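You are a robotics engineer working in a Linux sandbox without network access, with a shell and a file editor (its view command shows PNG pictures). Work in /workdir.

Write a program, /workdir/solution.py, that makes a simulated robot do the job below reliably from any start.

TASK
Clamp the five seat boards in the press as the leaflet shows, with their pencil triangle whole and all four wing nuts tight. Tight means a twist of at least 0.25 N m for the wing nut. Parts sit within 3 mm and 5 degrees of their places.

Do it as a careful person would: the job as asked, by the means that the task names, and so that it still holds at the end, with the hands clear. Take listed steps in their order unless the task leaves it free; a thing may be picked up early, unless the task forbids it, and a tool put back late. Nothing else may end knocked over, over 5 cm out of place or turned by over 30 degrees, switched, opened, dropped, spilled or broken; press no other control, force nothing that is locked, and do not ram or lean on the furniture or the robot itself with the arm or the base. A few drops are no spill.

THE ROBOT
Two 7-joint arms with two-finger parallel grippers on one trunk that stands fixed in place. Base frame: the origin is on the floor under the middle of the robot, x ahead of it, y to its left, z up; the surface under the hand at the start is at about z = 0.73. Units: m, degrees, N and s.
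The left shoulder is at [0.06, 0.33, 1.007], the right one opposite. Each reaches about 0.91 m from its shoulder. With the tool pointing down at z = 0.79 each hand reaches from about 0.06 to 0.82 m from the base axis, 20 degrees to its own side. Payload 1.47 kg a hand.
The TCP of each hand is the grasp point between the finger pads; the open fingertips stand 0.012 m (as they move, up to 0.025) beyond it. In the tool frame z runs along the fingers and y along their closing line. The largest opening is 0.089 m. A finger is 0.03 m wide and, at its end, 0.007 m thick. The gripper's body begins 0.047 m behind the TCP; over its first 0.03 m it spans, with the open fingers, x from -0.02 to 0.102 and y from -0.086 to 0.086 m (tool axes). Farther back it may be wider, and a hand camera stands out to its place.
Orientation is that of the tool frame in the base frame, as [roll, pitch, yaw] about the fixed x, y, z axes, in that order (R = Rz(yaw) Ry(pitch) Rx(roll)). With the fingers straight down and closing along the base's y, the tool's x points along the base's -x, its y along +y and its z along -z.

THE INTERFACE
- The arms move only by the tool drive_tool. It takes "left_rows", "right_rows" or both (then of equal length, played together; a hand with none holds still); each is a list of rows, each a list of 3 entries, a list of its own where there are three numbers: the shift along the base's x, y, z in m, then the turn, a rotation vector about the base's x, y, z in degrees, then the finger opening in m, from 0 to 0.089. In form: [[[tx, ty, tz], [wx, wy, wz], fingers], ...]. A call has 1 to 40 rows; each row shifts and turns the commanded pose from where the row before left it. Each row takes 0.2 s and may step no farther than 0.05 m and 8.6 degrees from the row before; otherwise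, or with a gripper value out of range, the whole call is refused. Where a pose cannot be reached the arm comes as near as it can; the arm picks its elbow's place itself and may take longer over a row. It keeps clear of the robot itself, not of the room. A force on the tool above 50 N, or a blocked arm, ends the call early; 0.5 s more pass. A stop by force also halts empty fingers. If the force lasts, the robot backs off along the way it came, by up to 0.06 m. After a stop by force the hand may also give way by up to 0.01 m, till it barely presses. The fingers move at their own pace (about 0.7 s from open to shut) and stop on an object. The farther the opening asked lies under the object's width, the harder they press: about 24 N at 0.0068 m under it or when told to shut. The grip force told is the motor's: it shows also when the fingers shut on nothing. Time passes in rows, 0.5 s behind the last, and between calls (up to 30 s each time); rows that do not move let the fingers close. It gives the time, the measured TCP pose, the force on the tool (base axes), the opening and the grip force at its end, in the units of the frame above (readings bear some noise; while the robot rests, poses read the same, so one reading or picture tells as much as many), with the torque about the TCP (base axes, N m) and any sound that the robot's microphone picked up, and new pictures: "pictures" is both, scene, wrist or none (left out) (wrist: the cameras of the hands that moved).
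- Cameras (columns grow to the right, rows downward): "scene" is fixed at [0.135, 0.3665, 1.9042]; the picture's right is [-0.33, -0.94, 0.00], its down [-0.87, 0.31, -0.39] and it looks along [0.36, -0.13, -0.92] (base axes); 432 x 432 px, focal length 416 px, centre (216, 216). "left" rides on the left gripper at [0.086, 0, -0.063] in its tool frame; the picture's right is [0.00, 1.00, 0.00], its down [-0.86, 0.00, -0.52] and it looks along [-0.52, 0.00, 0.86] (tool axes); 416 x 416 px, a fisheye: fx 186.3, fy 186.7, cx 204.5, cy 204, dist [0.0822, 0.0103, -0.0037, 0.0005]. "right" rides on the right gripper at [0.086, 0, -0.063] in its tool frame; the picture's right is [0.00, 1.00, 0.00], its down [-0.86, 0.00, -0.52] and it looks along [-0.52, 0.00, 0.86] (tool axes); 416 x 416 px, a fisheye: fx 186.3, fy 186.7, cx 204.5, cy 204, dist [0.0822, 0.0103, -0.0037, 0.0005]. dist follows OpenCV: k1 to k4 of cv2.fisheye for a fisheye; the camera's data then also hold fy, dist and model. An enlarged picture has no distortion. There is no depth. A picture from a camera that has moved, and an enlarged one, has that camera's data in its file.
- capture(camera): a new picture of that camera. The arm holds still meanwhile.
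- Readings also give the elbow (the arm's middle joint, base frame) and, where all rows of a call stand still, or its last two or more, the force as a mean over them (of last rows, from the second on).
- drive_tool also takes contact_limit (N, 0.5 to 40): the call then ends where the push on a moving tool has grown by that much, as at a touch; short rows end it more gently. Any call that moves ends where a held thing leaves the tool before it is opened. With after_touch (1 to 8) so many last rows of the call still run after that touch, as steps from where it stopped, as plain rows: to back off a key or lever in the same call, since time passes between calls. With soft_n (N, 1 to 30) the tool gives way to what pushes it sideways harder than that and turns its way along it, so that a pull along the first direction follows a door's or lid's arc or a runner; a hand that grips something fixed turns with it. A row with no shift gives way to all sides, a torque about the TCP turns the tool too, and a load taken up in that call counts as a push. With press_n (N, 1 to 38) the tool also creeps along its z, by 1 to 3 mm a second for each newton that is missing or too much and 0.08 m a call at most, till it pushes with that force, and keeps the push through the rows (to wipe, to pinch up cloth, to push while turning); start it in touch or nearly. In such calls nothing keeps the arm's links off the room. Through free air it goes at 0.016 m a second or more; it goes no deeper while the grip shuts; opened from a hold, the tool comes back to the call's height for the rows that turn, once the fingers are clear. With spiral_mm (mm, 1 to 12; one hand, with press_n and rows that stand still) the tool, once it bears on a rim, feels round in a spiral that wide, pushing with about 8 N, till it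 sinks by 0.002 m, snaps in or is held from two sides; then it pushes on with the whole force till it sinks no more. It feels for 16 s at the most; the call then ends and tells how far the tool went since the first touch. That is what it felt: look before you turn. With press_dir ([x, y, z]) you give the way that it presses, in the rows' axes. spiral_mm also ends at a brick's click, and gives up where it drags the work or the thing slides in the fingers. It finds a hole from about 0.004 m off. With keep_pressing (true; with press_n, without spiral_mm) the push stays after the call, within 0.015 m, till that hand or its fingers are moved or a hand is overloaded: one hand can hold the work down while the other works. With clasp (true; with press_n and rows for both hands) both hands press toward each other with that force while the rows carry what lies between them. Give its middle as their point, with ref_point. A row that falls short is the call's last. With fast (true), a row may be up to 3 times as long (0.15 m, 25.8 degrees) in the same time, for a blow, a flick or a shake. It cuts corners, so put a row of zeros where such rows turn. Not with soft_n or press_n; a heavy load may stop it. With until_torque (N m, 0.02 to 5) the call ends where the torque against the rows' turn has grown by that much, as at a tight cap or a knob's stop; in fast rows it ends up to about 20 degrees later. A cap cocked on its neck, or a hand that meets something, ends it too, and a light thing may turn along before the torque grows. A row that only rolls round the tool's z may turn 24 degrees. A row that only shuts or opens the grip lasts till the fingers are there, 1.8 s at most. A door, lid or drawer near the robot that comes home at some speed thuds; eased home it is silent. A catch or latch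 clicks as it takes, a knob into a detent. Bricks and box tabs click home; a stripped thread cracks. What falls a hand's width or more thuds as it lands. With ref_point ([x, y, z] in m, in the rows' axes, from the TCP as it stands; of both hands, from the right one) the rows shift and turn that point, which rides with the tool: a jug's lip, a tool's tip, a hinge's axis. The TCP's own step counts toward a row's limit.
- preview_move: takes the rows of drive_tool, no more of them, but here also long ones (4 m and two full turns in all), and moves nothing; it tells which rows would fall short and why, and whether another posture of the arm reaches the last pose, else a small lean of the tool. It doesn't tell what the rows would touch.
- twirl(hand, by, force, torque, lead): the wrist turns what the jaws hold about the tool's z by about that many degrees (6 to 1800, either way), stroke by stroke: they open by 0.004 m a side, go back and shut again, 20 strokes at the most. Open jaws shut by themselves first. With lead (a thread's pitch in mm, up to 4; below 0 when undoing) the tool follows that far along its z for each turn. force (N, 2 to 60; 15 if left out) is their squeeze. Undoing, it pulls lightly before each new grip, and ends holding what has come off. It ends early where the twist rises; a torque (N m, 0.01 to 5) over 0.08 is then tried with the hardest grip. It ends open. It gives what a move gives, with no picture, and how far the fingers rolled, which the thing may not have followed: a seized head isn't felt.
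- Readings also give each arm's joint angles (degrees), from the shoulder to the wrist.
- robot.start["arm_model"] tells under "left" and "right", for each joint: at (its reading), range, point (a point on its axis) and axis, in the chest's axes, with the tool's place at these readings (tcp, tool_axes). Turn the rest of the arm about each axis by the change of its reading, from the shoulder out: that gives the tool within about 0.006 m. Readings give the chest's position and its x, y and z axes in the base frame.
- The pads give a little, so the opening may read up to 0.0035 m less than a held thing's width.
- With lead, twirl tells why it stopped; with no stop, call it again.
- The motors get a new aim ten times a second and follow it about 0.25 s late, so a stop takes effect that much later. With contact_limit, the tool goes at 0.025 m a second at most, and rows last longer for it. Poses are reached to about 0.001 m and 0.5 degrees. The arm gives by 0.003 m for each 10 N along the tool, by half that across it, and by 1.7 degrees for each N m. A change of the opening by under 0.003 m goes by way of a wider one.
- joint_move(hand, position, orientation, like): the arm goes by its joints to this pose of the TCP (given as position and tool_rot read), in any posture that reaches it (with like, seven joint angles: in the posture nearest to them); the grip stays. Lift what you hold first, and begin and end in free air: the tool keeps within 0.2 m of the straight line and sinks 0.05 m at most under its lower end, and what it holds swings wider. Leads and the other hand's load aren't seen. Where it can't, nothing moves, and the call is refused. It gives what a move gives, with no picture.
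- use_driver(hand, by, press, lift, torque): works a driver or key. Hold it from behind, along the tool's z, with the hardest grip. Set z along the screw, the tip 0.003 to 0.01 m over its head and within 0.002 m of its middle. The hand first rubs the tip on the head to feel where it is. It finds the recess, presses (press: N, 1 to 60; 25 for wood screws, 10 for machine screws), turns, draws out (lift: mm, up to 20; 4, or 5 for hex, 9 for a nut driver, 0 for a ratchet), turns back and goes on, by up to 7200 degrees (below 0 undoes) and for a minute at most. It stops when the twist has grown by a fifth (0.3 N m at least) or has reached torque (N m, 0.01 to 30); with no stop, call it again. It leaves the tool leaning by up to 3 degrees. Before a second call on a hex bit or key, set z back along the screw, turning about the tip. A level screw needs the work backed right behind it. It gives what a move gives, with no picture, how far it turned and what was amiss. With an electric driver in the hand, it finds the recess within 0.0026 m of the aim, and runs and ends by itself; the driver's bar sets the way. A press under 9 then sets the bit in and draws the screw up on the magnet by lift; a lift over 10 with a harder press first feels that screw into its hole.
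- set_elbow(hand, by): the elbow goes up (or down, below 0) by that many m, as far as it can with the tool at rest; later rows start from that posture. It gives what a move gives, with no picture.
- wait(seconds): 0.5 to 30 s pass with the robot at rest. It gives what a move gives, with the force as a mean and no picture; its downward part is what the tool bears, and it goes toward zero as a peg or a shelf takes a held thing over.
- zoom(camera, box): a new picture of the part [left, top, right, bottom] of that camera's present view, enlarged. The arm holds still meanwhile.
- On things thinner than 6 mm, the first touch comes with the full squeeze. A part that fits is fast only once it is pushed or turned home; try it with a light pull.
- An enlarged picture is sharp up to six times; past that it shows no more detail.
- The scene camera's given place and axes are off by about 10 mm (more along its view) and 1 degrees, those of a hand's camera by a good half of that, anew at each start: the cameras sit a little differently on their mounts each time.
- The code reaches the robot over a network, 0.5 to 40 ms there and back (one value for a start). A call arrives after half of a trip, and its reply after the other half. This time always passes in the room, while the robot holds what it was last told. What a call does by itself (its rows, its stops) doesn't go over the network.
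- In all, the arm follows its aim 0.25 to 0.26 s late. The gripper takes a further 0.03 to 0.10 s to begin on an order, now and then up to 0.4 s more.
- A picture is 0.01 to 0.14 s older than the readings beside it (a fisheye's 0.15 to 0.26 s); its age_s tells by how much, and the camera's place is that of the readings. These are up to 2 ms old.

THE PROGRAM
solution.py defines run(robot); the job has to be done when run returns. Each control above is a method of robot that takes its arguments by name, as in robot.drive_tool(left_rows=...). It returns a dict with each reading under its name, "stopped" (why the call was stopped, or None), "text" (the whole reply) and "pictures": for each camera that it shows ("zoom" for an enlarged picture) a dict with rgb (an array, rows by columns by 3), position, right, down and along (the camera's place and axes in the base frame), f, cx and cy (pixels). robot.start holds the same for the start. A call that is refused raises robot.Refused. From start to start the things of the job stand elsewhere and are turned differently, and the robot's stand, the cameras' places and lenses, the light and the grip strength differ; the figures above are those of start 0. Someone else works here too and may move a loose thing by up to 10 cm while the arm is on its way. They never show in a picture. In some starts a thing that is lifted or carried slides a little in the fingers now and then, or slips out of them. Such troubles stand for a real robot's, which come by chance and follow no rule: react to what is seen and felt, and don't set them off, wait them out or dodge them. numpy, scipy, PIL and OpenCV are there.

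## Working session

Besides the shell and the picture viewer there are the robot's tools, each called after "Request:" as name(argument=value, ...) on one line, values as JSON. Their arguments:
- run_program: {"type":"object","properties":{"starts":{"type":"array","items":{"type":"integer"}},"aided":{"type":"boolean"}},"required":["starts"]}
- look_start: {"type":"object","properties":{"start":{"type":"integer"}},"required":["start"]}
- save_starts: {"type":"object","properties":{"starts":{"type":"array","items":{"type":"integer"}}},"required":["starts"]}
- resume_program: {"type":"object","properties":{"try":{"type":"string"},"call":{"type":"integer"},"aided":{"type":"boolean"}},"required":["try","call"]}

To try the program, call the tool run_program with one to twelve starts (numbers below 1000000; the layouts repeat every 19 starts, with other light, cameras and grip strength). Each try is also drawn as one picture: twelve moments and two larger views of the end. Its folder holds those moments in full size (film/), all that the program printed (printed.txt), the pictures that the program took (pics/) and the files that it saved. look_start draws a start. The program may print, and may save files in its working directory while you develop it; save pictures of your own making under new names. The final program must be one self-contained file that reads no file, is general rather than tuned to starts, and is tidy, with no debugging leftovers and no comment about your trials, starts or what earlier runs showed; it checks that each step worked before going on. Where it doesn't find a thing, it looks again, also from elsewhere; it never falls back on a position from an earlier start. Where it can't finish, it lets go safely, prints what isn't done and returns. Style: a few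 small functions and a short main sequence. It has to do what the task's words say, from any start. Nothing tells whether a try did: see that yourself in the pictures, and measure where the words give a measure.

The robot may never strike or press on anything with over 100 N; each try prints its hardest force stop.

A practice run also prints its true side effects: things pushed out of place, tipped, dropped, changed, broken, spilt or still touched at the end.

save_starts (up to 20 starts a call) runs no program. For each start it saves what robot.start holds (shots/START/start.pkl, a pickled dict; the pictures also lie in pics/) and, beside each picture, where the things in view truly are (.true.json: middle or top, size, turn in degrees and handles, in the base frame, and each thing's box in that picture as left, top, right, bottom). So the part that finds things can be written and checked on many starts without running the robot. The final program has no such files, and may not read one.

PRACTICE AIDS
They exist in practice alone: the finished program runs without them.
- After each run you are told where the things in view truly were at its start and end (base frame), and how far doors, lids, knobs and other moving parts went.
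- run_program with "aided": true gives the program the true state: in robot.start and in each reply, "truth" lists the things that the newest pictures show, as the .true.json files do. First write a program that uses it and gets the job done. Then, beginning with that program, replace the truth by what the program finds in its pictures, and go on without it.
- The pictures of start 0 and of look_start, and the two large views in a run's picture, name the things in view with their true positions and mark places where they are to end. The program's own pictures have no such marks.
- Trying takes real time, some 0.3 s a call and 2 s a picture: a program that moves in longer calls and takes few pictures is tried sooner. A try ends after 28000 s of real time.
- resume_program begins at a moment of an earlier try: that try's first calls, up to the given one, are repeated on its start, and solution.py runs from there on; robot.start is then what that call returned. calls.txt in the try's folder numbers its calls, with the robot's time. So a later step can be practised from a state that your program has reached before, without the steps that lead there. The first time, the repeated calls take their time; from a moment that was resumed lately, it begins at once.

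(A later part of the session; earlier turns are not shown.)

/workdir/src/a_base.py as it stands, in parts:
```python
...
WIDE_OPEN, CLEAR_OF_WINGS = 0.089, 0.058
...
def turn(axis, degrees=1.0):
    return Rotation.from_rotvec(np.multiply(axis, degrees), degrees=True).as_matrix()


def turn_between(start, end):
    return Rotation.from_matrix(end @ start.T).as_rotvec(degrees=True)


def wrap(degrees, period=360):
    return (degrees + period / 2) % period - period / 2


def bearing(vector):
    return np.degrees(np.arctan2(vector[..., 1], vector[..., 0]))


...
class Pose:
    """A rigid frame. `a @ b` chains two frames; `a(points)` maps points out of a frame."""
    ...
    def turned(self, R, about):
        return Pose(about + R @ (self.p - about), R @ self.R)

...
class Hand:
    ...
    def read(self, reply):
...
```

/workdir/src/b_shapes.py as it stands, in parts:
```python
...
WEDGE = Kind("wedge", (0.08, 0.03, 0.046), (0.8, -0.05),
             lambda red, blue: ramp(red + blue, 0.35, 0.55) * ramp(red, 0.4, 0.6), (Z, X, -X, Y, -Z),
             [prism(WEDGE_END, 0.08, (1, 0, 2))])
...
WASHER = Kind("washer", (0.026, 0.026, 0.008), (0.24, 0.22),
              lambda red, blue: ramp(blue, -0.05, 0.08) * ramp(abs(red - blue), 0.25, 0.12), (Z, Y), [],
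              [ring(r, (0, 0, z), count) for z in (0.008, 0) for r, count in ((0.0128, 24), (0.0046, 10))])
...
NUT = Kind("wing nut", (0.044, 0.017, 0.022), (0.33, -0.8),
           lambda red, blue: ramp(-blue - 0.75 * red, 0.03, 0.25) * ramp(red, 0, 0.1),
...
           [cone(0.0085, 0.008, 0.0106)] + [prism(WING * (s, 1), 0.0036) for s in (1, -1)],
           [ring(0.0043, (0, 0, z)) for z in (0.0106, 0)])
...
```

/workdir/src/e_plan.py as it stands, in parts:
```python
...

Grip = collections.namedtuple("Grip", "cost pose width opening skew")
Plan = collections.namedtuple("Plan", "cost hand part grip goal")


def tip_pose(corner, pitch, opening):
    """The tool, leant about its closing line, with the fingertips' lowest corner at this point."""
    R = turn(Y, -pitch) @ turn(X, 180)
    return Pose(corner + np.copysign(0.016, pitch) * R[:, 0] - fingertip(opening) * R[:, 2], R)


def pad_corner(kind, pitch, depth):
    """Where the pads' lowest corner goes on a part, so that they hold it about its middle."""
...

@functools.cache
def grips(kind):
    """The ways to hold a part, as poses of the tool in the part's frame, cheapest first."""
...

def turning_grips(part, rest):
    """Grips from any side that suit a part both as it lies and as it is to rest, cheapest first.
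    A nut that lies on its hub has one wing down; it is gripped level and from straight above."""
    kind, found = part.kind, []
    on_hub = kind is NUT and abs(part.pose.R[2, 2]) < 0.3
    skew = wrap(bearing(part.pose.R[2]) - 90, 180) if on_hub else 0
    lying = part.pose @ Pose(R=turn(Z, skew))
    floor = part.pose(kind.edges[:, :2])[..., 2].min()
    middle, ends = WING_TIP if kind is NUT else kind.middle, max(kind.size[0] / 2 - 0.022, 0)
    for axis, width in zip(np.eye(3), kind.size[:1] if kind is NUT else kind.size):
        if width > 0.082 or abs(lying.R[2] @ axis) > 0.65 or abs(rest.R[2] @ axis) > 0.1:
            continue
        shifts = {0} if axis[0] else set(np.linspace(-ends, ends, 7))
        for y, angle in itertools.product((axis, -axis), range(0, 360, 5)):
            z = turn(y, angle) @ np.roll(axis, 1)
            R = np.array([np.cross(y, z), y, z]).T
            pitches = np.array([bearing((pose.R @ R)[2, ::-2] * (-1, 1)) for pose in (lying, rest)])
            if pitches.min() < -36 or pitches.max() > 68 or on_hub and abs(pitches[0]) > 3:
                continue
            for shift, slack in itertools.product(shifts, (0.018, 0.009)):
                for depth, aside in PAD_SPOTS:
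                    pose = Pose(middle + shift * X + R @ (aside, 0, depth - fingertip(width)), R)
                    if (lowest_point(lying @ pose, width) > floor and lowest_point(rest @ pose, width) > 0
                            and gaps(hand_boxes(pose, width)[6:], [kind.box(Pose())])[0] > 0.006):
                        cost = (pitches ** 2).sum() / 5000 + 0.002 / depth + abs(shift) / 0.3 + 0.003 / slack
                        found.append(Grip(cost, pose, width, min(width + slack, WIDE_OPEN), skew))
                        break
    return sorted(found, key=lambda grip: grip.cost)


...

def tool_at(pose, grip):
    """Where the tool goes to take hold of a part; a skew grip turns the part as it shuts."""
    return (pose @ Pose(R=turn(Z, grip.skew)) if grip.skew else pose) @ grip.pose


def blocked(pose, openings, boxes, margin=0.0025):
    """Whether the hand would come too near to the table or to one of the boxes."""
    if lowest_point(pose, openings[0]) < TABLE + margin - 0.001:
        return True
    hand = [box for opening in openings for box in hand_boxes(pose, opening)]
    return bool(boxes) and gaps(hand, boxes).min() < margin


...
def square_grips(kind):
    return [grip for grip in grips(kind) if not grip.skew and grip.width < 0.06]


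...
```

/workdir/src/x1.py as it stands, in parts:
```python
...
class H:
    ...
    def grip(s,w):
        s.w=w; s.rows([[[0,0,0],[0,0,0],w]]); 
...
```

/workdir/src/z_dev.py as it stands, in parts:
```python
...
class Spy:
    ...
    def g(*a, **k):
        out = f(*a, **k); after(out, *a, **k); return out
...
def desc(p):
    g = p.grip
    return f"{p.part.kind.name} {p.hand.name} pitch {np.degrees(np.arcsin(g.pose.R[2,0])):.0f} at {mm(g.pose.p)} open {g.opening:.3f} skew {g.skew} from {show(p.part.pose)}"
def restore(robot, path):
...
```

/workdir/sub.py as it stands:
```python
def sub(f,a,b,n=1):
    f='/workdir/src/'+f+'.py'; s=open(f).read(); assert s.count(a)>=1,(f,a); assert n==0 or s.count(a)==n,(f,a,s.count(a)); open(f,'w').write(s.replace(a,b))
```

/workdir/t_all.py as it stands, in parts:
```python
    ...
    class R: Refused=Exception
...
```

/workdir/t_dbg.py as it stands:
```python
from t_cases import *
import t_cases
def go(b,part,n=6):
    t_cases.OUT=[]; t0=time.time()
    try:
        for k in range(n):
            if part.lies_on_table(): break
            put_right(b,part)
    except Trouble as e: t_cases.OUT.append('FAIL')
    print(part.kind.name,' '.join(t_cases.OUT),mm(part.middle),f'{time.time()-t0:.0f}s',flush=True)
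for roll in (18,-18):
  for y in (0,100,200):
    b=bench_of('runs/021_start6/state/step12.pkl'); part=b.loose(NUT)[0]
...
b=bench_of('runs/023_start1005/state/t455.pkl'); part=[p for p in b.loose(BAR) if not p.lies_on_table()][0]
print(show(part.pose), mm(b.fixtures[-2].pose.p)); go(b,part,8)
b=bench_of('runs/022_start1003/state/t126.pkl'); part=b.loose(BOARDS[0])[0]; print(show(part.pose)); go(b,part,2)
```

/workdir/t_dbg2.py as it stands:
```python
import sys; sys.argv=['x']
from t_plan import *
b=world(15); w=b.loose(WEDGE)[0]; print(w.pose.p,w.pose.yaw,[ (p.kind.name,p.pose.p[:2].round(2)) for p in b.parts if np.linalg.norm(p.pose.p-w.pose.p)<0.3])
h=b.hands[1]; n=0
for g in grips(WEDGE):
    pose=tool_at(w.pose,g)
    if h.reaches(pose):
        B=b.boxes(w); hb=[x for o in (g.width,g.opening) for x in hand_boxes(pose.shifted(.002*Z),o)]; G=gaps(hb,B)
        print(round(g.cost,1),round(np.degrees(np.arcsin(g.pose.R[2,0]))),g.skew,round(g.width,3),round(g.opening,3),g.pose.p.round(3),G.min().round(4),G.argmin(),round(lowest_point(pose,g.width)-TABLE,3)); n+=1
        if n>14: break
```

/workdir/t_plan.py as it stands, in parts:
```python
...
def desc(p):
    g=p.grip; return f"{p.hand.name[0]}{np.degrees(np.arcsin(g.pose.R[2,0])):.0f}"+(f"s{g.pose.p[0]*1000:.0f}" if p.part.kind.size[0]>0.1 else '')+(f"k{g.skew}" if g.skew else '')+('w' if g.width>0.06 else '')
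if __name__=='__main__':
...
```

```bash
cd /workdir && python - <<'EOF'
from sub import sub
s=open('src/e_plan.py').read(); a=s.index('@functools.cache\ndef grips'); b=s.index('def turning_grips')
s=s[:a]+'''def pad_span(kind, corner, pitch, depth):
    """From where to where along a part the pads lie beside it."""
    slope = np.radians(abs(pitch)) + 1e-6
    span = np.array([-depth * np.tan(slope), min(0.032 * np.cos(slope), depth / np.tan(slope))])
    span = np.clip(corner[0] + np.copysign(1, pitch) * span, -kind.size[0] / 2, kind.size[0] / 2)
    return np.array([-0.02, 0.02]) if kind is NUT else span


@functools.cache
def grips(kind):
    """The ways to hold a part that stands upright, cheapest first."""
    length, width = kind.size[:2]
    sides = {0: width, 180: width}
    shifts, skews, depths = [0], [0], [0.012, 0.007]
    if kind is WASHER:
        sides, depths = dict.fromkeys(range(0, 360, 15), width), [0.0065]
    elif kind is NUT:
        sides, skews, depths = {0: 0.004, 180: 0.004}, [0, 15, -15, 30, -30, 45, -45], [0]
    elif kind is WEDGE:
        sides |= {90: length, 270: length}
        shifts, skews, depths = [0, 0.02, -0.02], [0, 12, -12, 24, -24, 34, -34], [0.018, 0.032]
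    else:
        shifts = np.linspace(-1, 1, 11) * (length / 2 - 0.03)
    found = []
    for (side, width), pitch, shift, skew, depth, slack in itertools.product(
            sides.items(), PITCHES, shifts, skews, depths, (0.018, 0.009)):
        corner = pad_corner(kind, pitch, depth) + shift * X
        span = pad_span(kind, corner, pitch, depth)
        spread = kind.size[1] if kind is NUT else width / np.cos(np.radians(skew))
        opening = spread + slack + np.ptp(span) * abs(np.sin(np.radians(skew)))
        if opening <= WIDE_OPEN + 1e-6 and not (side % 180 and shift):
            cost = abs(pitch) / (30 if length > 0.05 else 15) + abs(shift) / 0.08 + abs(skew) / 8
            cost += 0.3 * (slack < 0.01) + 0.4 * (depth != depths[0]) + 2 * (width > 0.06)
            cost += length / 2 - shift > 0.118 + 0.002 * pitch
            around = turn(Z, side)
            pose = Pose(R=around) @ tip_pose(corner, pitch, width)
            approach = pose.turned(turn(Z, skew), span.mean() * around[:, 0]) if skew else pose
            found.append(Grip(cost, pose, approach, width, min(opening, WIDE_OPEN)))
    return sorted(found, key=lambda grip: grip.cost)


'''+s[b:]
a=s.index('def tool_at('); b=s.index('def blocked(')
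s=s[:a]+s[b:]
s=s.replace('''Grip = collections.namedtuple("Grip", "cost pose width opening skew")
''','''# A grip has the tool's pose in the part's frame when it holds, and before the fingers shut.
# The two differ where the fingers are to turn the part as they shut.
Grip = collections.namedtuple("Grip", "cost pose approach width opening")
''').replace('''"cost hand part grip goal")
''','''"cost hand part grip goal")
PITCHES = (0, 8, -8, 16, -16, 24, 32, 40, 47, 53, 60, 67)
''')
s=s.replace('''    skew = wrap(bearing(part.pose.R[2]) - 90, 180) if on_hub else 0
    lying = part.pose @ Pose(R=turn(Z, skew))
''','''    level = Pose(R=turn(Z, on_hub * wrap(bearing(part.pose.R[2]) - 90, 180)))
    lying = part.pose @ level
''').replace('Grip(cost, pose, width, min(width + slack, WIDE_OPEN), skew)','Grip(cost, pose, level @ pose, width, min(width + slack, WIDE_OPEN))')
s=s.replace('if not grip.skew and grip.width','if grip.approach is grip.pose and grip.width')
open('src/e_plan.py','w').write(s)
import re
for f in ('src/e_plan.py','src/f_work.py','t_cases.py','t_turn.py','t_dbg2.py'):
    s=open(f).read()
    s=re.sub(r'tool_at\(([\w.]+), ?([\w.\[\]]+)\)',r'(\1 @ \2.approach)',s)
    s=re.sub(r'\(\(([\w.]+ @ [\w.\[\]]+\.approach)\)\)',r'(\1)',s)
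    s=re.sub(r'= \(([\w.]+ @ [\w.]+\.approach)\)$',r'= \1',s,flags=re.M)
    s=re.sub(r'\(\(([\w.]+ @ [\w.]+\.approach)\),',r'(\1,',s)
    open(f,'w').write(s)
sub('z_dev','skew {g.skew}','skew {np.linalg.norm(turn_between(g.pose.R, g.approach.R)):.0f}')
s=open('t_plan.py').read().replace('''(f"k{g.skew}" if g.skew else '')''','''(f"k{np.linalg.norm(turn_between(g.pose.R, g.approach.R)):.0f}o{g.opening*1000:.0f}" if g.pose is not g.approach else '')'''); open('t_plan.py','w').write(s)
EOF
grep -n "approach" src/*.py | cut -c1-170 | grep -v z_dev; ./m.sh; python t_plan.py 15 6 11 13 0 5| cut -c1-250; python t_dbg.py | head -2
```

```text
src/e_plan.py:5:Grip = collections.namedtuple("Grip", "cost pose approach width opening")
src/e_plan.py:62:            approach = pose.turned(turn(Z, skew), span.mean() * around[:, 0]) if skew else pose
src/e_plan.py:63:            found.append(Grip(cost, pose, approach, width, min(opening, WIDE_OPEN)))
src/e_plan.py:117:        pose = part.pose @ grip.approach
src/e_plan.py:159:    return [grip for grip in grips(kind) if grip.approach is grip.pose and grip.width < 0.06]
src/e_plan.py:190:    plans = [final._replace(part=part, cost=final.cost + final.hand.strain(part.pose @ final.grip.approach))
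src/e_plan.py:214:                    key=lambda first: first[1].cost + first[0].strain(part.pose @ first[1].approach))
src/f_work.py:45:        across = (part.pose @ grip.approach).R[:, 1]
src/f_work.py:47:        travel(bench, hand, within_reach(hand, (part.pose @ grip.approach).shifted(0.05 * up)), grip.opening)
src/f_work.py:49:        goal = part.pose @ grip.approach
src/f_work.py:55:        if not hand.stopped and np.linalg.norm((part.pose @ grip.approach).p - hand.pose.p) > 0.0015:
src/f_work.py:56:            hand.settle(part.pose @ grip.approach, 0.0015)
src/f_work.py:179:              for box in hand_boxes(part.pose @ grip.approach, grip.opening)]
2170 solution.py
15 5s bo1:l0s0 bo2:**[0.82 0.5 ]r0.777y-80 bo3:l0s0 bo4:l0s0 bo5:l0s0 wee:**[ 0.9  -0.13]r0.865y137 bar:l16s31 bar:r16s31 war:l0 war:r8 war:r0>l0 war:r16>r0 wit:l0 wit:r8 wit:l0 wit:r0
6 4s bo1:l0s0 bo2:**[0.83 0.54]r0.802y-94 bo3:l8s4 bo4:l0s16 bo5:l0s0 wee:r16k12o56>l0 bar:l16s31 bar:r16s31 war:l0 war:r16 war:r0>l0 war:**[ 0.84 -0.06]r0.826y178 wit:l0 wit:r16 wit:r0>l0 wit:r0
11 2s bo1:l0s0 bo2:**[0.84 0.41]r0.780y-102 bo3:r0s0 bo4:l0s0 bo5:l0s0 wee:r0 bar:r32s-3 bar:r0s56 war:l0 war:r0 war:l0 war:r0 wit:l0 wit:r0 wit:r8 wit:r40k15o45>l0
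13 3s bo1:l0s0 bo2:l32s34>l0s0 bo3:l0s0 bo4:l0s0 bo5:l0s0 wee:r0 bar:l16s31 bar:r16s31 war:l0 war:r8 war:l0 war:r0 wit:l0 wit:r8 wit:r0>l0 wit:r40k45o63>l0
0 4s bo1:l0s0 bo2:**[0.81 0.59]r0.790y87 bo3:l0s0 bo4:l0s0 bo5:l0s0 wee:r47w>l0 bar:l16s31 bar:r16s31 war:l0 war:l8 war:r0>l0 war:r8 wit:l0 wit:l8 wit:l0 wit:r0
5 3s bo1:l0s0 bo2:l24s-31>l0s0 bo3:l0s0 bo4:l0s0 bo5:l0s0 wee:r40w>r0 bar:l32s-3 bar:r16s31 war:l0 war:r8 war:l0 war:r0 wit:l0 wit:r8 wit:r0>l0 wit:r0
wing nut win2:l1>58w44 [415.0, 77.1, 741.0] 0s
wing nut win2:r1>58w44 [382.9, 275.0, 741.0] 0sTraceback (most recent call last):
  File "/workdir/t_dbg.py", line 14, in <module>
    part.pose=flat(.4,.3,TABLE+.0085,y)@Pose(R=turn(X,-89)@turn(Z,roll)); go(b,part,8)
                                                                          ~~^^^^^^^^^^
  File "/workdir/t_dbg.py", line 10, in go
    print(part.kind.name,' '.join(t_cases.OUT),mm(part.middle),f'{time.time()-t0:.0f}s',flush=True)
    ~~~~~^^^^^^^^^^^^^^^^^^^^^^^^^^^^^^^^^^^^^^^^^^^^^^^^^^^^^^^^^^^^^^^^^^^^^^^^^^^^^^^^^^^^^^^^^^
BrokenPipeError: [Errno 32] Broken pipe
Exception ignored on flushing sys.stdout:
BrokenPipeError: [Errno 32] Broken pipe
```

```bash
cd /workdir && ls && ls src && wc -l src/*.py && cat m.sh mk.sh && ls runs | tail -20
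```

```text
cal.pkl
cal1.py
cal2.py
cal3.py
dev.py
fitm.py
fix4.npy
lg.sh
lt.sh
m.png
m.sh
m2.png
mk.sh
mont.py
off.py
p1.txt
p2.txt
pics
runs
shots
show.py
solution.py
src
src_bak1
start0
sub.py
t2.py
t3.py
t4.py
t5.py
t6.py
t7.py
t8.py
t9.py
t_all.py
t_b.py
t_cal.py
t_cases.py
t_dbg.py
t_dbg2.py
t_dim.py
t_j.py
t_lost.py
t_map.py
t_plan.py
t_table.py
t_turn.py
t_way.py
tr.sh
worlds.pkl
worlds.py
z4.npy
a_base.py
b_shapes.py
c_map.py
d_bench.py
e_plan.py
f_work.py
g_steps.py
h_lost.py
i_main.py
x0.py
x1.py
x_drop.py
x_main.py
x_probe.py
x_survey.py
z_dev.py
   365 src/a_base.py
   264 src/b_shapes.py
    81 src/c_map.py
   318 src/d_bench.py
   230 src/e_plan.py
   234 src/f_work.py
   238 src/g_steps.py
   255 src/h_lost.py
    41 src/i_main.py
    42 src/x0.py
    59 src/x1.py
    75 src/x_drop.py
    45 src/x_main.py
    79 src/x_probe.py
    10 src/x_survey.py
    77 src/z_dev.py
  2413 total
./mk.sh a_base b_shapes c_map d_bench e_plan f_work g_steps h_lost i_main z_dev ${1:-x_main}
#!/bin/bash
cd /workdir; : > solution.py
for p in "$@"; do cat src/$p.py >> solution.py; printf '\n\n' >> solution.py; done
python -c "import ast;ast.parse(open('/workdir/solution.py').read())" && wc -l solution.py
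020_start19
020_start20
020_start23
020_start29
020_start34
020_start46
021_start19
021_start23
021_start34
021_start35
021_start6
021_start8
022_start1000
022_start1001
022_start1002
022_start1003
023_start1002
023_start1003
023_start1004
023_start1005
```

```bash
cd /workdir && cat src/a_base.py src/b_shapes.py
```

```text
"""Clamp five seat boards in the press: boards, wedge, bars, washers, wing nuts.

Units are metres, degrees and newtons, in the robot's base frame. A part's frame has its
origin in the middle of its foot, x along its length and z up.
"""
import collections
import functools
import itertools

import cv2
import numpy as np
from scipy.ndimage import gaussian_filter, gaussian_filter1d, grey_erosion, maximum_filter, maximum_filter1d
from scipy.optimize import least_squares
from scipy.spatial import ConvexHull
from scipy.spatial.transform import Rotation

TABLE = 0.73
X, Y, Z = np.eye(3)

# The press, in its own frame: x away from the robot, y to the left, z up from the table.
PLATE = (0.246, 0.350)
TRAY = (0.222, 0.250)
FLOOR, RIM, RIM_WIDTH, STUD_TOP = 0.022, 0.034, 0.012, 0.0855
STUDS = [(x, y) for x in (0.075, -0.075) for y in (0.152, -0.152)]
PITCH, NUT_SEAT, TIGHT = 0.00125, 0.0758, 0.42

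# The arm and the hand.
ARM_FOLDED, ARM_SPAN, WRIST_BACK, WRIST_ASIDE = 0.245, 0.642, 0.247, 0.076
WIDE_OPEN, CLEAR_OF_WINGS = 0.089, 0.058
CAMERA = np.array([0.086, 0, -0.063])


class Trouble(Exception):
    """A step went wrong in a way that a fresh look and another try may mend."""


# ---------------------------------------------------------------- geometry

def turn(axis, degrees=1.0):
    return Rotation.from_rotvec(np.multiply(axis, degrees), degrees=True).as_matrix()


def turn_between(start, end):
    return Rotation.from_matrix(end @ start.T).as_rotvec(degrees=True)


def wrap(degrees, period=360):
    return (degrees + period / 2) % period - period / 2


def bearing(vector):
    return np.degrees(np.arctan2(vector[..., 1], vector[..., 0]))


def unit(vector):
    return vector / (np.linalg.norm(vector, axis=-1, keepdims=True) + 1e-12)


class Pose:
    """A rigid frame. `a @ b` chains two frames; `a(points)` maps points out of a frame."""

    def __init__(self, p=(0, 0, 0), R=np.eye(3)):
        self.p, self.R = np.array(p, float), R

    def __matmul__(self, other):
        return Pose(self(other.p), self.R @ other.R)

    def __call__(self, points):
        return np.asarray(points) @ self.R.T + self.p

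    def inverse(self):
        return Pose(-self.p @ self.R, self.R.T)

    def shifted(self, by):
        return Pose(self.p + by, self.R)

    def turned(self, R, about):
        return Pose(about + R @ (self.p - about), R @ self.R)

    def is_near(self, other, distance, degrees):
        return (np.linalg.norm(self.p - other.p) < distance
                and np.linalg.norm(turn_between(self.R, other.R)) < degrees)

    @property
    def yaw(self):
        return bearing(self.R[:, 0])


def flat(x, y, z=TABLE, yaw=0.0):
    return Pose((x, y, z), turn(Z, yaw))


def tool_axes(heading, lean=(0, 0, 0)):
    """Fingers down with the camera towards `heading`, then leant by a level rotation vector."""
    return turn(lean) @ turn(Z, heading) @ turn(X, 180)


def heading_and_lean(R):
    axis = np.cross(-Z, R[:, 2])
    lean = unit(axis) * np.degrees(np.arctan2(np.linalg.norm(axis), -R[2, 2]))
    return bearing(turn(-lean) @ R[:, 0]), lean


class Box:
    def __init__(self, pose, low, high):
        low, high = np.minimum(low, high), np.maximum(low, high)
        self.pose, self.half = Pose(pose((low + high) / 2), pose.R), (high - low) / 2

    def corners(self):
        return self.pose(np.array(list(itertools.product((-1, 1), repeat=3))) * self.half)

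    def crossing(self, start, step, margin):
        """At which multiples of their steps lines enter the box and leave it."""
        half, start, step = self.half + margin, (start - self.pose.p) @ self.pose.R, step @ self.pose.R + 1e-12
        a, b = (-half - start) / step, (half - start) / step
        return np.minimum(a, b).max(-1), np.maximum(a, b).min(-1)

    def hides(self, eye, points, margin):
        enters, leaves = self.crossing(eye, points - eye, margin)
        return np.maximum(enters, 0) < np.minimum(leaves, 1)

    def top(self, points, margin):
        """The height of the box over or under each point; 0 where there is none."""
        enters, leaves = self.crossing(points * (1, 1, 0), Z, margin)
        return np.where(enters < leaves, leaves - margin, 0)


def gaps(these, those):
    """For each of `those` boxes, its least distance from `these` along a separating axis."""
    (p, a, g), (q, b, h) = [[np.array(column) for column in
                             zip(*[(box.pose.p, box.pose.R.T, box.half) for box in boxes])]
                            for boxes in (these, those)]
    a, b = np.broadcast_arrays(a[:, None], b[None])
    crossed = np.cross(a[:, :, :, None], b[:, :, None]).reshape(*a.shape[:2], 9, 3)
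    axes = np.concatenate([a, b, unit(crossed + 1e-7)], 2).swapaxes(2, 3)
    apart = np.abs((q - p[:, None])[:, :, None] @ axes)
    apart -= g[:, None, None] @ np.abs(a @ axes) + h[None, :, None] @ np.abs(b @ axes)
    return apart.max((2, 3)).min(0)


def fingertip(opening):
    """How far the fingertips stand beyond the TCP."""
    return np.interp(opening, (0, 0.02, 0.035, 0.05, 0.07, 0.089),
                     (0.0243, 0.0248, 0.0242, 0.0225, 0.0183, 0.012))


def hand_boxes(pose, opening):
    """Finger pads, finger backs and knuckles, then the body, the camera and the wrist."""
    tip, gap = fingertip(opening), opening / 2
    finger = [((-0.016, gap, tip - 0.04), (0.016, gap + 0.007, tip)),
              ((-0.013, gap, tip - 0.055), (0.013, gap + 0.015, tip - 0.010)),
              ((-0.009, gap, -0.09), (0.009, 0.058 + 0.65 * gap, tip - 0.055))]
    sides = [np.multiply(box, (1, side, 1)) for box in finger for side in (1, -1)]
    rest = [((-0.027, -0.053, -0.09), (0.027, 0.053, -0.046)),
            ((-0.058, -0.053, -0.20), (0.04, 0.053, -0.083)),
            ((0.075, -0.014, -0.10), (0.112, 0.014, -0.058)),
            ((-0.07, -0.07, -0.33), (0.07, 0.07, -0.19))]
    return [Box(pose, *box) for box in sides + rest]


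@functools.cache
def hand_corners(opening):
    return np.array([box.corners() for box in hand_boxes(Pose(), opening)])


def lowest_point(pose, opening):
    """How low the hand comes; its body counts as lower than it is, since it must never touch."""
    heights = pose(hand_corners(opening))[..., 2].min(1)
    return min(heights.min(), heights[6:].min() - 0.006)


# ---------------------------------------------------------------- pictures

class View:
    """A hand camera's picture. `mount` holds the camera's lever from the TCP and its twist."""

    def __init__(self, picture, hand):
        self.rgb = picture["rgb"]
        self.focal = np.array([picture["f"], picture.get("fy", picture["f"])])
        self.centre = np.array([picture["cx"], picture["cy"]]) - 0.5
        self.lens = picture["dist"] if picture.get("model") == "fisheye" else None
        self.given = camera_axes(picture)
        self.tool, self.opening = hand.pose, hand.width
        self.mount(hand.mount)

    def mount(self, mount):
        self.eye = self.tool.p + self.given @ mount[:3]
        self.axes = self.given @ Rotation.from_rotvec(mount[3:]).as_matrix()

    def project(self, points):
        q = (points - self.eye) @ self.axes
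        if self.lens is None:
            return q[..., :2] / np.maximum(q[..., 2:], 1e-4) * self.focal + self.centre
        angle = np.arctan2(np.linalg.norm(q[..., :2], axis=-1), q[..., 2])
        radius = angle * np.polyval([*self.lens[::-1], 1], angle ** 2)
        return unit(q[..., :2]) * radius[..., None] * self.focal + self.centre

    def sees(self, points, boxes=()):
        """Which points lie in the picture, hidden neither by the hand nor by `boxes`."""
        pixels = self.project(points)
        seen = ((pixels > 2) & (pixels < len(self.rgb) - 3)).all(-1)
        seen &= unit(points - self.eye) @ self.axes[:, 2] > 0.48
        for box in hand_boxes(self.tool, self.opening)[:7] + list(boxes):
            seen &= ~box.hides(self.eye, points, 0.0015)
        return seen

    def colours(self, pixels):
        pixels = pixels.astype(np.float32)
        return cv2.remap(self.rgb.astype(np.float32), pixels[..., 0], pixels[..., 1],
                         cv2.INTER_LINEAR)

    def tint(self, colours):
        """Redness and blueness beyond those of the greenest parts of the picture."""
        def ratios(rgb):
            logs = np.log(rgb + 3.0)
            return logs[..., ::2] - logs[..., 1:2]

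        pixels = cv2.resize(self.rgb, (52, 52), interpolation=cv2.INTER_AREA).reshape(-1, 3)
        lit = ratios(pixels[pixels[:, 1] > 30])
        green = np.median(lit[np.argsort(lit.max(1))[:len(lit) // 6]], 0)
        return ratios(colours) - green


def camera_axes(picture):
    axes = np.array([picture["right"], picture["down"], picture["along"]]).T
    return Rotation.from_matrix(axes).as_matrix()


# ---------------------------------------------------------------- one arm

class Hand:
    def __init__(self, robot, name):
        self.robot, self.name = robot, name
        self.side = 1 if name == "left" else -1
        start = robot.start
        self.shoulder = np.add(start["arm_model"][name]["point"][0], start["chest position"])
        self.read(start)
        self.opening = WIDE_OPEN
        picture = start["pictures"][name]
        self.mount = np.r_[(picture["position"] - self.pose.p) @ camera_axes(picture), 0, 0, 0]
        self.lens, self.press = View(picture, self), None

    def read(self, reply):
        angles = reply[self.name + "_tool_rot"]
        self.pose = Pose(reply[self.name + "_position"],
                         Rotation.from_euler("xyz", angles, degrees=True).as_matrix())
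        self.joints = np.array(reply[self.name + "_joint angles"])
        wrist = self.arm_bearing(self.pose.p) + self.side * self.joints[6]
        self.heading = wrist + wrap(heading_and_lean(self.pose.R)[0] - wrist)
        self.width = reply[self.name + "_width"]
        self.force = np.array(reply[self.name + "_ft_force"])
        self.torque = np.array(reply[self.name + "_wrist_torque"])
        self.stopped = reply["stopped"]

    def arm_bearing(self, point):
        return bearing(point - self.shoulder)

    def wrist(self, pose):
        """The way from the shoulder to the wrist for this pose of the tool: across it and along it."""
        arm = pose.p - self.shoulder
        return np.linalg.norm(arm @ pose.R[:, :2], axis=-1) - WRIST_ASIDE, arm @ pose.R[:, 2] - WRIST_BACK

    def stretch(self, pose):
        return np.hypot(*self.wrist(pose))

    def twist(self, pose):
        """How far the arm's last joint is from its middle at this pose of the tool."""
        return np.abs(bearing((pose.p - self.shoulder) @ pose.R))

    def overbend(self, pose):
        """By how many degrees the wrist would be too near to straight, where the arm may flip."""
        bend = np.arctan2(*self.wrist(pose)) - np.arccos(np.minimum(self.stretch(pose) / ARM_SPAN, 1))
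        return np.maximum(15 - np.degrees(bend), 0)

    def strain(self, pose):
        """A cost for how awkward a pose is for the arm."""
        return self.twist(pose) / 200 + 3 * max(self.stretch(pose) - 0.6, 0) + self.overbend(pose) / 12

    def reaches(self, pose):
        return self.twist(pose) < 150 and ARM_FOLDED < self.stretch(pose) < ARM_SPAN

    def spin(self, heading, goal):
        """The turn from a heading to the goal's, the way round that the wrist's joint allows."""
        arm, end = self.arm_bearing(goal.p), heading_and_lean(goal.R)[0]
        return wrap(end - heading) if abs(wrap(end - heading)) < 15 else arm + wrap(end - arm) - heading

    def path(self, start, heading, goal, step):
        """Poses a row apart from start to goal."""
        lean, end_lean = heading_and_lean(start.R)[1], heading_and_lean(goal.R)[1]
        spin = self.spin(heading, goal)
        swing = np.hypot(spin, np.linalg.norm(end_lean - lean))
        rows = int(max(np.linalg.norm(goal.p - start.p) / step, swing / min(2 + 300 * step, 7.5))) + 1
        return [Pose(start.p + (goal.p - start.p) * s,
                     tool_axes(heading + spin * s, lean + (end_lean - lean) * s))
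                for s in np.arange(1, rows + 1) / rows]

    def route(self, *goals, step=0.045):
        poses, heading = [self.pose], self.heading
        for goal in goals:
            for pose in self.path(poses[-1], heading, goal, step):
                heading += wrap(heading_and_lean(pose.R)[0] - heading)
                poses.append(pose)
        return poses[1:]

    def drive(self, poses, openings=None, **options):
        """Play the poses as rows. Returns whether all of them ran."""
        rows = [[(b.p - a.p).round(6).tolist(), turn_between(a.R, b.R).round(4).tolist(), float(opening)]
                for a, b, opening in zip([self.pose] + poses, poses, openings or itertools.repeat(self.opening))]
        for first in range(0, len(rows), 40):
            reply = self.robot.drive_tool(**{self.name + "_rows": rows[first:first + 40]}, **options)
            self.read(reply)
            if self.stopped:
                return False
        return True

    def move(self, *goals, step=0.045):
        poses = self.route(*goals, step=step)
        if not self.drive(poses + poses[-1:]):
            raise Trouble(f"the {self.name} hand was stopped: {self.stopped}")

    def shift(self, by):
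        self.move(self.pose.shifted(by), step=0.02)

    def settle(self, goal, within=0.002):
        """Move to the goal, and again if the arm misses it."""
        for _ in range(3):
            self.move(goal, step=0.02)
            miss = np.linalg.norm(goal.p - self.pose.p)
            if miss < within:
                break
        if miss > 0.004:
            raise Trouble(f"the {self.name} hand falls short of its goal")

    def feel(self, *goals, limit, step=0.004):
        """Go slowly. Returns whether the hand got there untouched."""
        poses = self.route(*goals, step=step)
        return self.drive(poses + poses[-1:], contact_limit=limit)

    def fingers(self, opening):
        self.opening = opening
        self.drive([self.pose] * 2)

    def capture(self):
        return View(self.robot.capture(camera=self.name)["pictures"][self.name], self)

    def as_at_start(self, points):
        """Where points would lie if they had stayed with the hand since its first picture."""
        self.lens.mount(self.mount)
        return self.lens.tool(self.pose.inverse()(points))

    def pixels(self, points):
        return self.lens.project(self.as_at_start(points))

    def sees(self, points):
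        self.lens.opening = self.width
        return self.lens.sees(self.as_at_start(points))

    def zoom(self, points, margin=6):
        """An enlarged picture round the given points."""
        pixels, size = self.pixels(np.atleast_2d(points)), len(self.lens.rgb)
        low, high = np.clip([pixels.min(0), pixels.max(0)], 25, size - 25)
        half = np.clip((high - low).max() / 2 + margin, 32, 135)
        middle = np.clip((low + high) / 2, half, size - half)
        box = np.r_[middle - half, middle + half].round(1).tolist()
        return View(self.robot.zoom(camera=self.name, box=box)["pictures"]["zoom"], self)
# ---------------------------------------------------------------- shapes

class Solid:
    """A convex solid. An edge is a row of two ends and the normals of the faces that meet."""

    def __init__(self, corners, piece=0.012):
        hull = ConvexHull(corners)
        self.planes, edges = hull.equations, []
        for face, k in np.ndindex(hull.neighbors.shape):
            other = hull.neighbors[face, k]
            normals = self.planes[[face, other], :3]
            if other > face and normals[0] @ normals[1] < 0.9999:
                a, b = hull.points[np.delete(hull.simplices[face], k)]
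                cuts = np.linspace(a, b, int(np.linalg.norm(b - a) / piece) + 2)
                edges += [(p, q, *normals) for p, q in zip(cuts, cuts[1:])]
        self.edges = np.array(edges)

    def hides(self, eye, points):
        height = points @ self.planes[:, :3].T + self.planes[:, 3] - 0.0002
        rate = (eye - points) @ self.planes[:, :3].T + 1e-12
        cross = -height / rate
        return np.where(rate < 0, cross, 0).max(1).clip(0) < np.where(rate > 0, cross, 1).min(1)


def block(length, width, bottom, top, x=0.0, y=0.0):
    corners = itertools.product((x - length / 2, x + length / 2),
                                (y - width / 2, y + width / 2), (bottom, top))
    return Solid(np.array(list(corners)))


def circle(radius, centre, count):
    angles = np.linspace(0, 2 * np.pi, count + 1)
    radius *= 2 / (1 + np.cos(np.pi / count))
    return centre + radius * np.stack([np.cos(angles), np.sin(angles), 0 * angles], 1)


def cone(foot, top, height):
    return Solid(np.vstack([circle(foot, 0 * Z, 20)[1:], circle(top, height * Z, 20)[1:]]))


def prism(profile, thickness, axes=(0, 1, 2)):
    corners = [(x, y, z) for x, z in profile for y in (-thickness / 2, thickness / 2)]
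    return Solid(np.array(corners)[:, axes], 0.006)


def ring(radius, centre, count=10):
    """The edges of a circle on a part's top, or at height 0 on its underside."""
    points, normal = circle(radius, np.array(centre), count), Z if centre[2] else -Z
    return np.array([(p, q, normal, normal) for p, q in zip(points, points[1:])])


class Shape:
    """Solids and circles. A shape with a tint is an outline: it shows by its colour alone."""

    def __init__(self, solids, rings=(), tint=None):
        self.solids, self.rings, self.tint = solids, list(rings), tint

    def edges(self, eye):
        """The ends of the edges that show from `eye`, running clockwise round each solid."""
        shown = [edges[:, :2] for edges in self.rings if (eye - edges[0, 0]) @ edges[0, 2] > 0]
        shown.append(np.zeros((0, 2, 3)))
        for solid in self.solids:
            ends, normals = solid.edges[:, :2], solid.edges[:, 2:]
            middle = ends.mean(1)
            facing = (normals * (eye - middle)[:, None]).sum(2) > 0
            keep = facing[:, 0] != facing[:, 1]
            if self.tint is None:
                keep |= facing[:, 0] & ((normals[:, 0] * normals[:, 1]).sum(1) < 0.6)
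            for other in self.solids:
                if other is not solid:
                    keep &= ~other.hides(eye, middle)
            outward = np.cross(ends[:, 1] - ends[:, 0], middle - eye)
            clockwise = (outward * normals.sum(1)).sum(1) > 0
            shown.append(np.where(clockwise[:, None, None], ends, ends[:, ::-1])[keep])
        return np.concatenate(shown)


def press_shape():
    walls = [block(RIM_WIDTH, TRAY[1] + 2 * RIM_WIDTH, FLOOR, RIM, x=s * (TRAY[0] + RIM_WIDTH) / 2)
             for s in (1, -1)]
    walls += [block(TRAY[0], RIM_WIDTH, FLOOR, RIM, y=s * (TRAY[1] + RIM_WIDTH) / 2)
              for s in (1, -1)]
    return Shape([block(*PLATE, 0, FLOOR)] + walls,
                 [ring(0.003, (x, y, STUD_TOP), 12) for x, y in STUDS])


PRESS = press_shape()
PRESS_OUTLINE = Shape([Solid(np.vstack([solid.edges[:, 0] for solid in PRESS.solids]))], tint=(1, 0))
LEAFLET = Shape([prism([(0, 0), (0.002, 0), (0.07, 0.11), (0.068, 0.11)], 0.425)], tint=(0.7, 0.7))


class Kind:
    """A kind of part. `suits` tells from redness and blueness how well a colour suits it.
    `ups` are the directions in it that may be up when it is set down; the earlier, the better."""

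    def __init__(self, name, size, tint, suits, ups, solids=None, rings=(), pencil=None):
        self.name, self.size, self.suits = name, np.array(size), suits
        solids = [block(size[0], size[1], 0, size[2])] if solids is None else solids
        self.shape, self.pencil = Shape(solids, rings), pencil
        self.outline = Shape(solids, tint=unit(np.array(tint))) if solids else self.shape
        middles = [solid.edges[:, :2].mean(1) for solid in solids] or [rings[0][:, 0]]
        self.skin = np.vstack([0.7 * points + 0.3 * points.mean(0) for points in middles])
        self.edges = np.vstack([solid.edges for solid in solids] + list(rings))
        self.middle = self.size * Z / 2
        self.rests = [self.resting(up) for up in ups]

    def resting(self, up):
        """The part's pose on a floor at height 0, with this direction up and its middle over the origin."""
        R = turn(X, 180) if up[2] < -0.99 else Rotation.align_vectors(Z, up)[0].as_matrix()
        return Pose(np.r_[-R[:2] @ self.middle, -(self.edges[:, :2] @ R[2]).min()], R)

    def twins(self):
        """The turns that leave the part looking the same, its pencil lines apart."""
        flips = (0,) if self in (WEDGE, NUT) else (0, 180)
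        return [Pose().turned(turn(Z, spin) @ turn(X, flip), self.middle)
                for flip in flips for spin in range(0, 360, 5 if self is WASHER else 180)]

    def paint(self, view, colours):
        overexposed = ramp(colours[..., 0], 225, 245) * (self is BAR)
        return np.maximum(self.suits(*np.moveaxis(view.tint(colours), -1, 0)), overexposed)

    def box(self, pose):
        return Box(pose, self.size * (-0.5, -0.5, 0), self.size * (0.5, 0.5, 1))


def ramp(value, none, full):
    return np.clip((value - none) / (full - none), 0, 1)


def board_kind(index):
    """A seat board, with points on its share of the pencil triangle, whose tip lies to +y."""
    width, edge = BOARD_WIDTHS[index], sum(BOARD_WIDTHS[:index])
    depths = np.linspace(max(edge + 0.005, 0.012), min(edge + width - 0.005, 0.198), 12)
    pencil = [(side * 0.245 * (depth - 0.0067), edge + width / 2 - depth, 0.02)
              for depth in depths for side in (1, -1)]
    return Kind(f"board {index + 1}", (0.22, width, 0.02), (0.62, -0.37),
                lambda red, blue: ramp(red, 0.25, 0.45) * ramp(blue, -0.05, -0.2),
                (Z, X, -X, Y, -Y, -Z), pencil=np.array(pencil))


BOARD_WIDTHS = (0.048, 0.036, 0.052, 0.040, 0.044)
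BOARDS = [board_kind(index) for index in range(5)]
WEDGE_END = [(s * y, z) for y, z in ((0.01, 0), (0.015, 0.01), (0.015, 0.046)) for s in (1, -1)]
WEDGE = Kind("wedge", (0.08, 0.03, 0.046), (0.8, -0.05),
             lambda red, blue: ramp(red + blue, 0.35, 0.55) * ramp(red, 0.4, 0.6), (Z, X, -X, Y, -Z),
             [prism(WEDGE_END, 0.08, (1, 0, 2))])
BAR = Kind("bar", (0.338, 0.03, 0.026), (0.33, -0.08),
           lambda red, blue: ramp(red - blue, 0.1, 0.25) * ramp(red, 0.65, 0.45), (Z, X, -X, Y),
           rings=[ring(0.0055, (x, 0, z)) for z in (0.026, 0) for x in (0.152, -0.152)])
WASHER = Kind("washer", (0.026, 0.026, 0.008), (0.24, 0.22),
              lambda red, blue: ramp(blue, -0.05, 0.08) * ramp(abs(red - blue), 0.25, 0.12), (Z, Y), [],
              [ring(r, (0, 0, z), count) for z in (0.008, 0) for r, count in ((0.0128, 24), (0.0046, 10))])
WING = np.array([(6, 2), (14, 3), (21.5, 11.5), (21, 19), (18, 21.2), (12.7, 21.2), (6, 9)]) / 1000
WING_TIP = np.array([0, 0, 0.0135])
NUT = Kind("wing nut", (0.044, 0.017, 0.022), (0.33, -0.8),
           lambda red, blue: ramp(-blue - 0.75 * red, 0.03, 0.25) * ramp(red, 0, 0.1),
           [turn(X, tilt) @ Z for tilt in (0, 32, 122, 180)],
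           [cone(0.0085, 0.008, 0.0106)] + [prism(WING * (s, 1), 0.0036) for s in (1, -1)],
           [ring(0.0043, (0, 0, z)) for z in (0.0106, 0)])


# ---------------------------------------------------------------- fitting shapes to pictures

class Edges:
    """How strong the picture's edges are across those of a posed shape, within `reach`."""

    def __init__(self, view, shape, pose, reach, boxes=()):
        ends = shape.edges(pose.inverse()(view.eye))
        pixels = view.project(pose(ends))
        keep = view.sees(pose(ends), boxes).all(1)
        keep &= np.linalg.norm(pixels[:, 1] - pixels[:, 0], axis=1) > 2
        self.view, self.points, pixels = view, ends[keep].mean(1), pixels[keep]
        self.lengthwise = np.abs(unit(ends[keep, 1] - ends[keep, 0])[:, 0]) > 0.6
        middle, ends = pose(self.points), pose(ends[keep])
        self.pixels = view.project(middle)
        self.normals = unit(pixels[:, 1] - pixels[:, 0]) @ [[0, -1], [1, 0]]
        aside = middle + 0.001 * unit(np.cross(ends[:, 1] - ends[:, 0], middle - view.eye))
        self.scale = 1000 * np.abs(((view.project(aside) - self.pixels) * self.normals).sum(1))
        self.faint = 0.05 if shape.tint is None else 0.15
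        self.offsets, self.strength = np.linspace(-reach, reach, 3), np.zeros((0, 3))
        if not keep.any():
            return
        step = 0.6 / np.median(self.scale)
        self.offsets = step * np.arange(-int(reach / step) - 3, int(reach / step) + 4)
        along = np.linspace(pixels[:, 0], pixels[:, 1], 12)[1:-1, :, None]
        across = (self.normals * self.scale[:, None])[:, None] * self.offsets[:, None]
        colours = np.mean([view.colours(start + across) for start in along], 0)
        if shape.tint is None:
            slope = gaussian_filter1d(np.sqrt(colours), 1.8, 1, 1, mode="nearest")
            self.strength = np.linalg.norm(slope, axis=2)
        else:
            slope = gaussian_filter1d(view.tint(colours) @ shape.tint, 2.2, 1, 1, mode="nearest")
            self.strength = np.maximum(-10 * slope, 0)

    def shift(self, pose):
        """How far each edge moves across itself, in metres, when the shape has this pose."""
        return ((self.view.project(pose(self.points)) - self.pixels) * self.normals).sum(1) / self.scale

    def on_edges(self):
        """Which of the shape's edges lie on the strongest edge of their profile, or nearly so."""
        leeway = max(1.01 * (self.offsets[1] - self.offsets[0]), 0.0003) + 0.005 * np.abs(self.points[:, :1])
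        here = (self.strength * (np.abs(self.offsets) < leeway)).max(1)
        far_end = ~self.lengthwise & (np.abs(self.points[:, 0]) > 0.1)
        least = np.maximum(self.faint, 0.15 * far_end * np.percentile(np.r_[here, 0], 75))
        return (here > least) & (here > 0.6 * self.strength.max(1))

    def peaks(self):
        """The offset of the likeliest edge in each profile, and whether there is one."""
        left, middle, right = self.strength[:, :-2], self.strength[:, 1:-1], self.strength[:, 2:]
        nearness = np.exp(-1.2 * (self.offsets[1:-1] / self.offsets[-1]) ** 2)
        score = middle * nearness * (middle >= np.maximum(left, right))
        best = np.arange(len(score)), score.argmax(1)
        bend = np.minimum(left[best] - 2 * middle[best] + right[best], -1e-9)
        between = np.clip(0.5 * (left[best] - right[best]) / bend, -0.5, 0.5)
        step = self.offsets[1] - self.offsets[0]
        return self.offsets[best[1] + 1] + between * step, score[best] > self.faint


def search(view, shape, model, spans, boxes=()):
    """The three numbers, each within its span, for which model(numbers) lies best on edges."""
    probe = Edges(view, shape, model(np.zeros(3)), 0.001, boxes)
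    if len(probe.points) < 4:
        return np.zeros(3)
    slopes = np.array([probe.shift(model(row / 10)) * 10 for row in np.diag(spans)])
    reaches = np.abs(slopes).max(1)
    edges = Edges(view, shape, model(np.zeros(3)), min(reaches.sum(), 1.6 * reaches.max()), boxes)
    step = edges.offsets[1] - edges.offsets[0]
    counts = np.clip(reaches / (1.5 * step), 1, 13).astype(int)
    blur = max(1, 0.4 * (reaches / counts).max() / step)
    merit = gaussian_filter1d(edges.strength / (edges.strength + 0.25), blur, 1)
    grid = np.array(list(itertools.product(*[np.linspace(-1, 1, 2 * n + 1) for n in counts])))
    index = np.clip((grid @ slopes - edges.offsets[0]) / step + 0.5, 0, len(edges.offsets) - 1)
    return grid[merit[np.arange(len(merit)), index.astype(int)].sum(1).argmax()] * spans


def refine(views, shape, model, guess, spans, reaches=(0.002, 0.001), boxes=()):
    """The model's numbers by least squares on the nearest edges, within ever smaller reaches."""
    for reach in reaches:
        edges = [Edges(view, shape, model(guess), reach, boxes) for view in views]
        peaks, found = map(np.concatenate, zip(*[e.peaks() for e in edges]))
        slack = np.concatenate([reach / 7 + 0.4 / e.scale for e in edges])

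        def misses(numbers):
            pose = model(numbers)
            return (np.concatenate([e.shift(pose) for e in edges]) - peaks) / slack

        guess = least_squares(lambda x: np.r_[misses(x)[found], 0.5 * x / spans], guess,
                              x_scale=spans, loss="cauchy", max_nfev=25).x
    return guess


def agreement(views, shape, pose, boxes=(), trust=0):
    """The share of a shape's visible edges that the pictures bear out, lengthwise and across.
    With trust, it is not held against the shape that its ends are hidden."""
    edges = [Edges(view, shape, pose, 0.003, boxes) for view in views]
    borne = np.concatenate([e.on_edges() for e in edges])
    lengthwise = np.concatenate([e.lengthwise for e in edges])
    sides, ends = borne[lengthwise], np.r_[borne[~lengthwise], [1] * trust]
    return np.sqrt(sides.sum() / max(len(sides), 3) * ends.sum() / max(len(ends), 3))


def sliding(pose):
    """The model of a thing that may shift and turn on its support."""
    return lambda n: Pose(pose.p + (n[0], n[1], 0), turn(Z, n[2]) @ pose.R)
```

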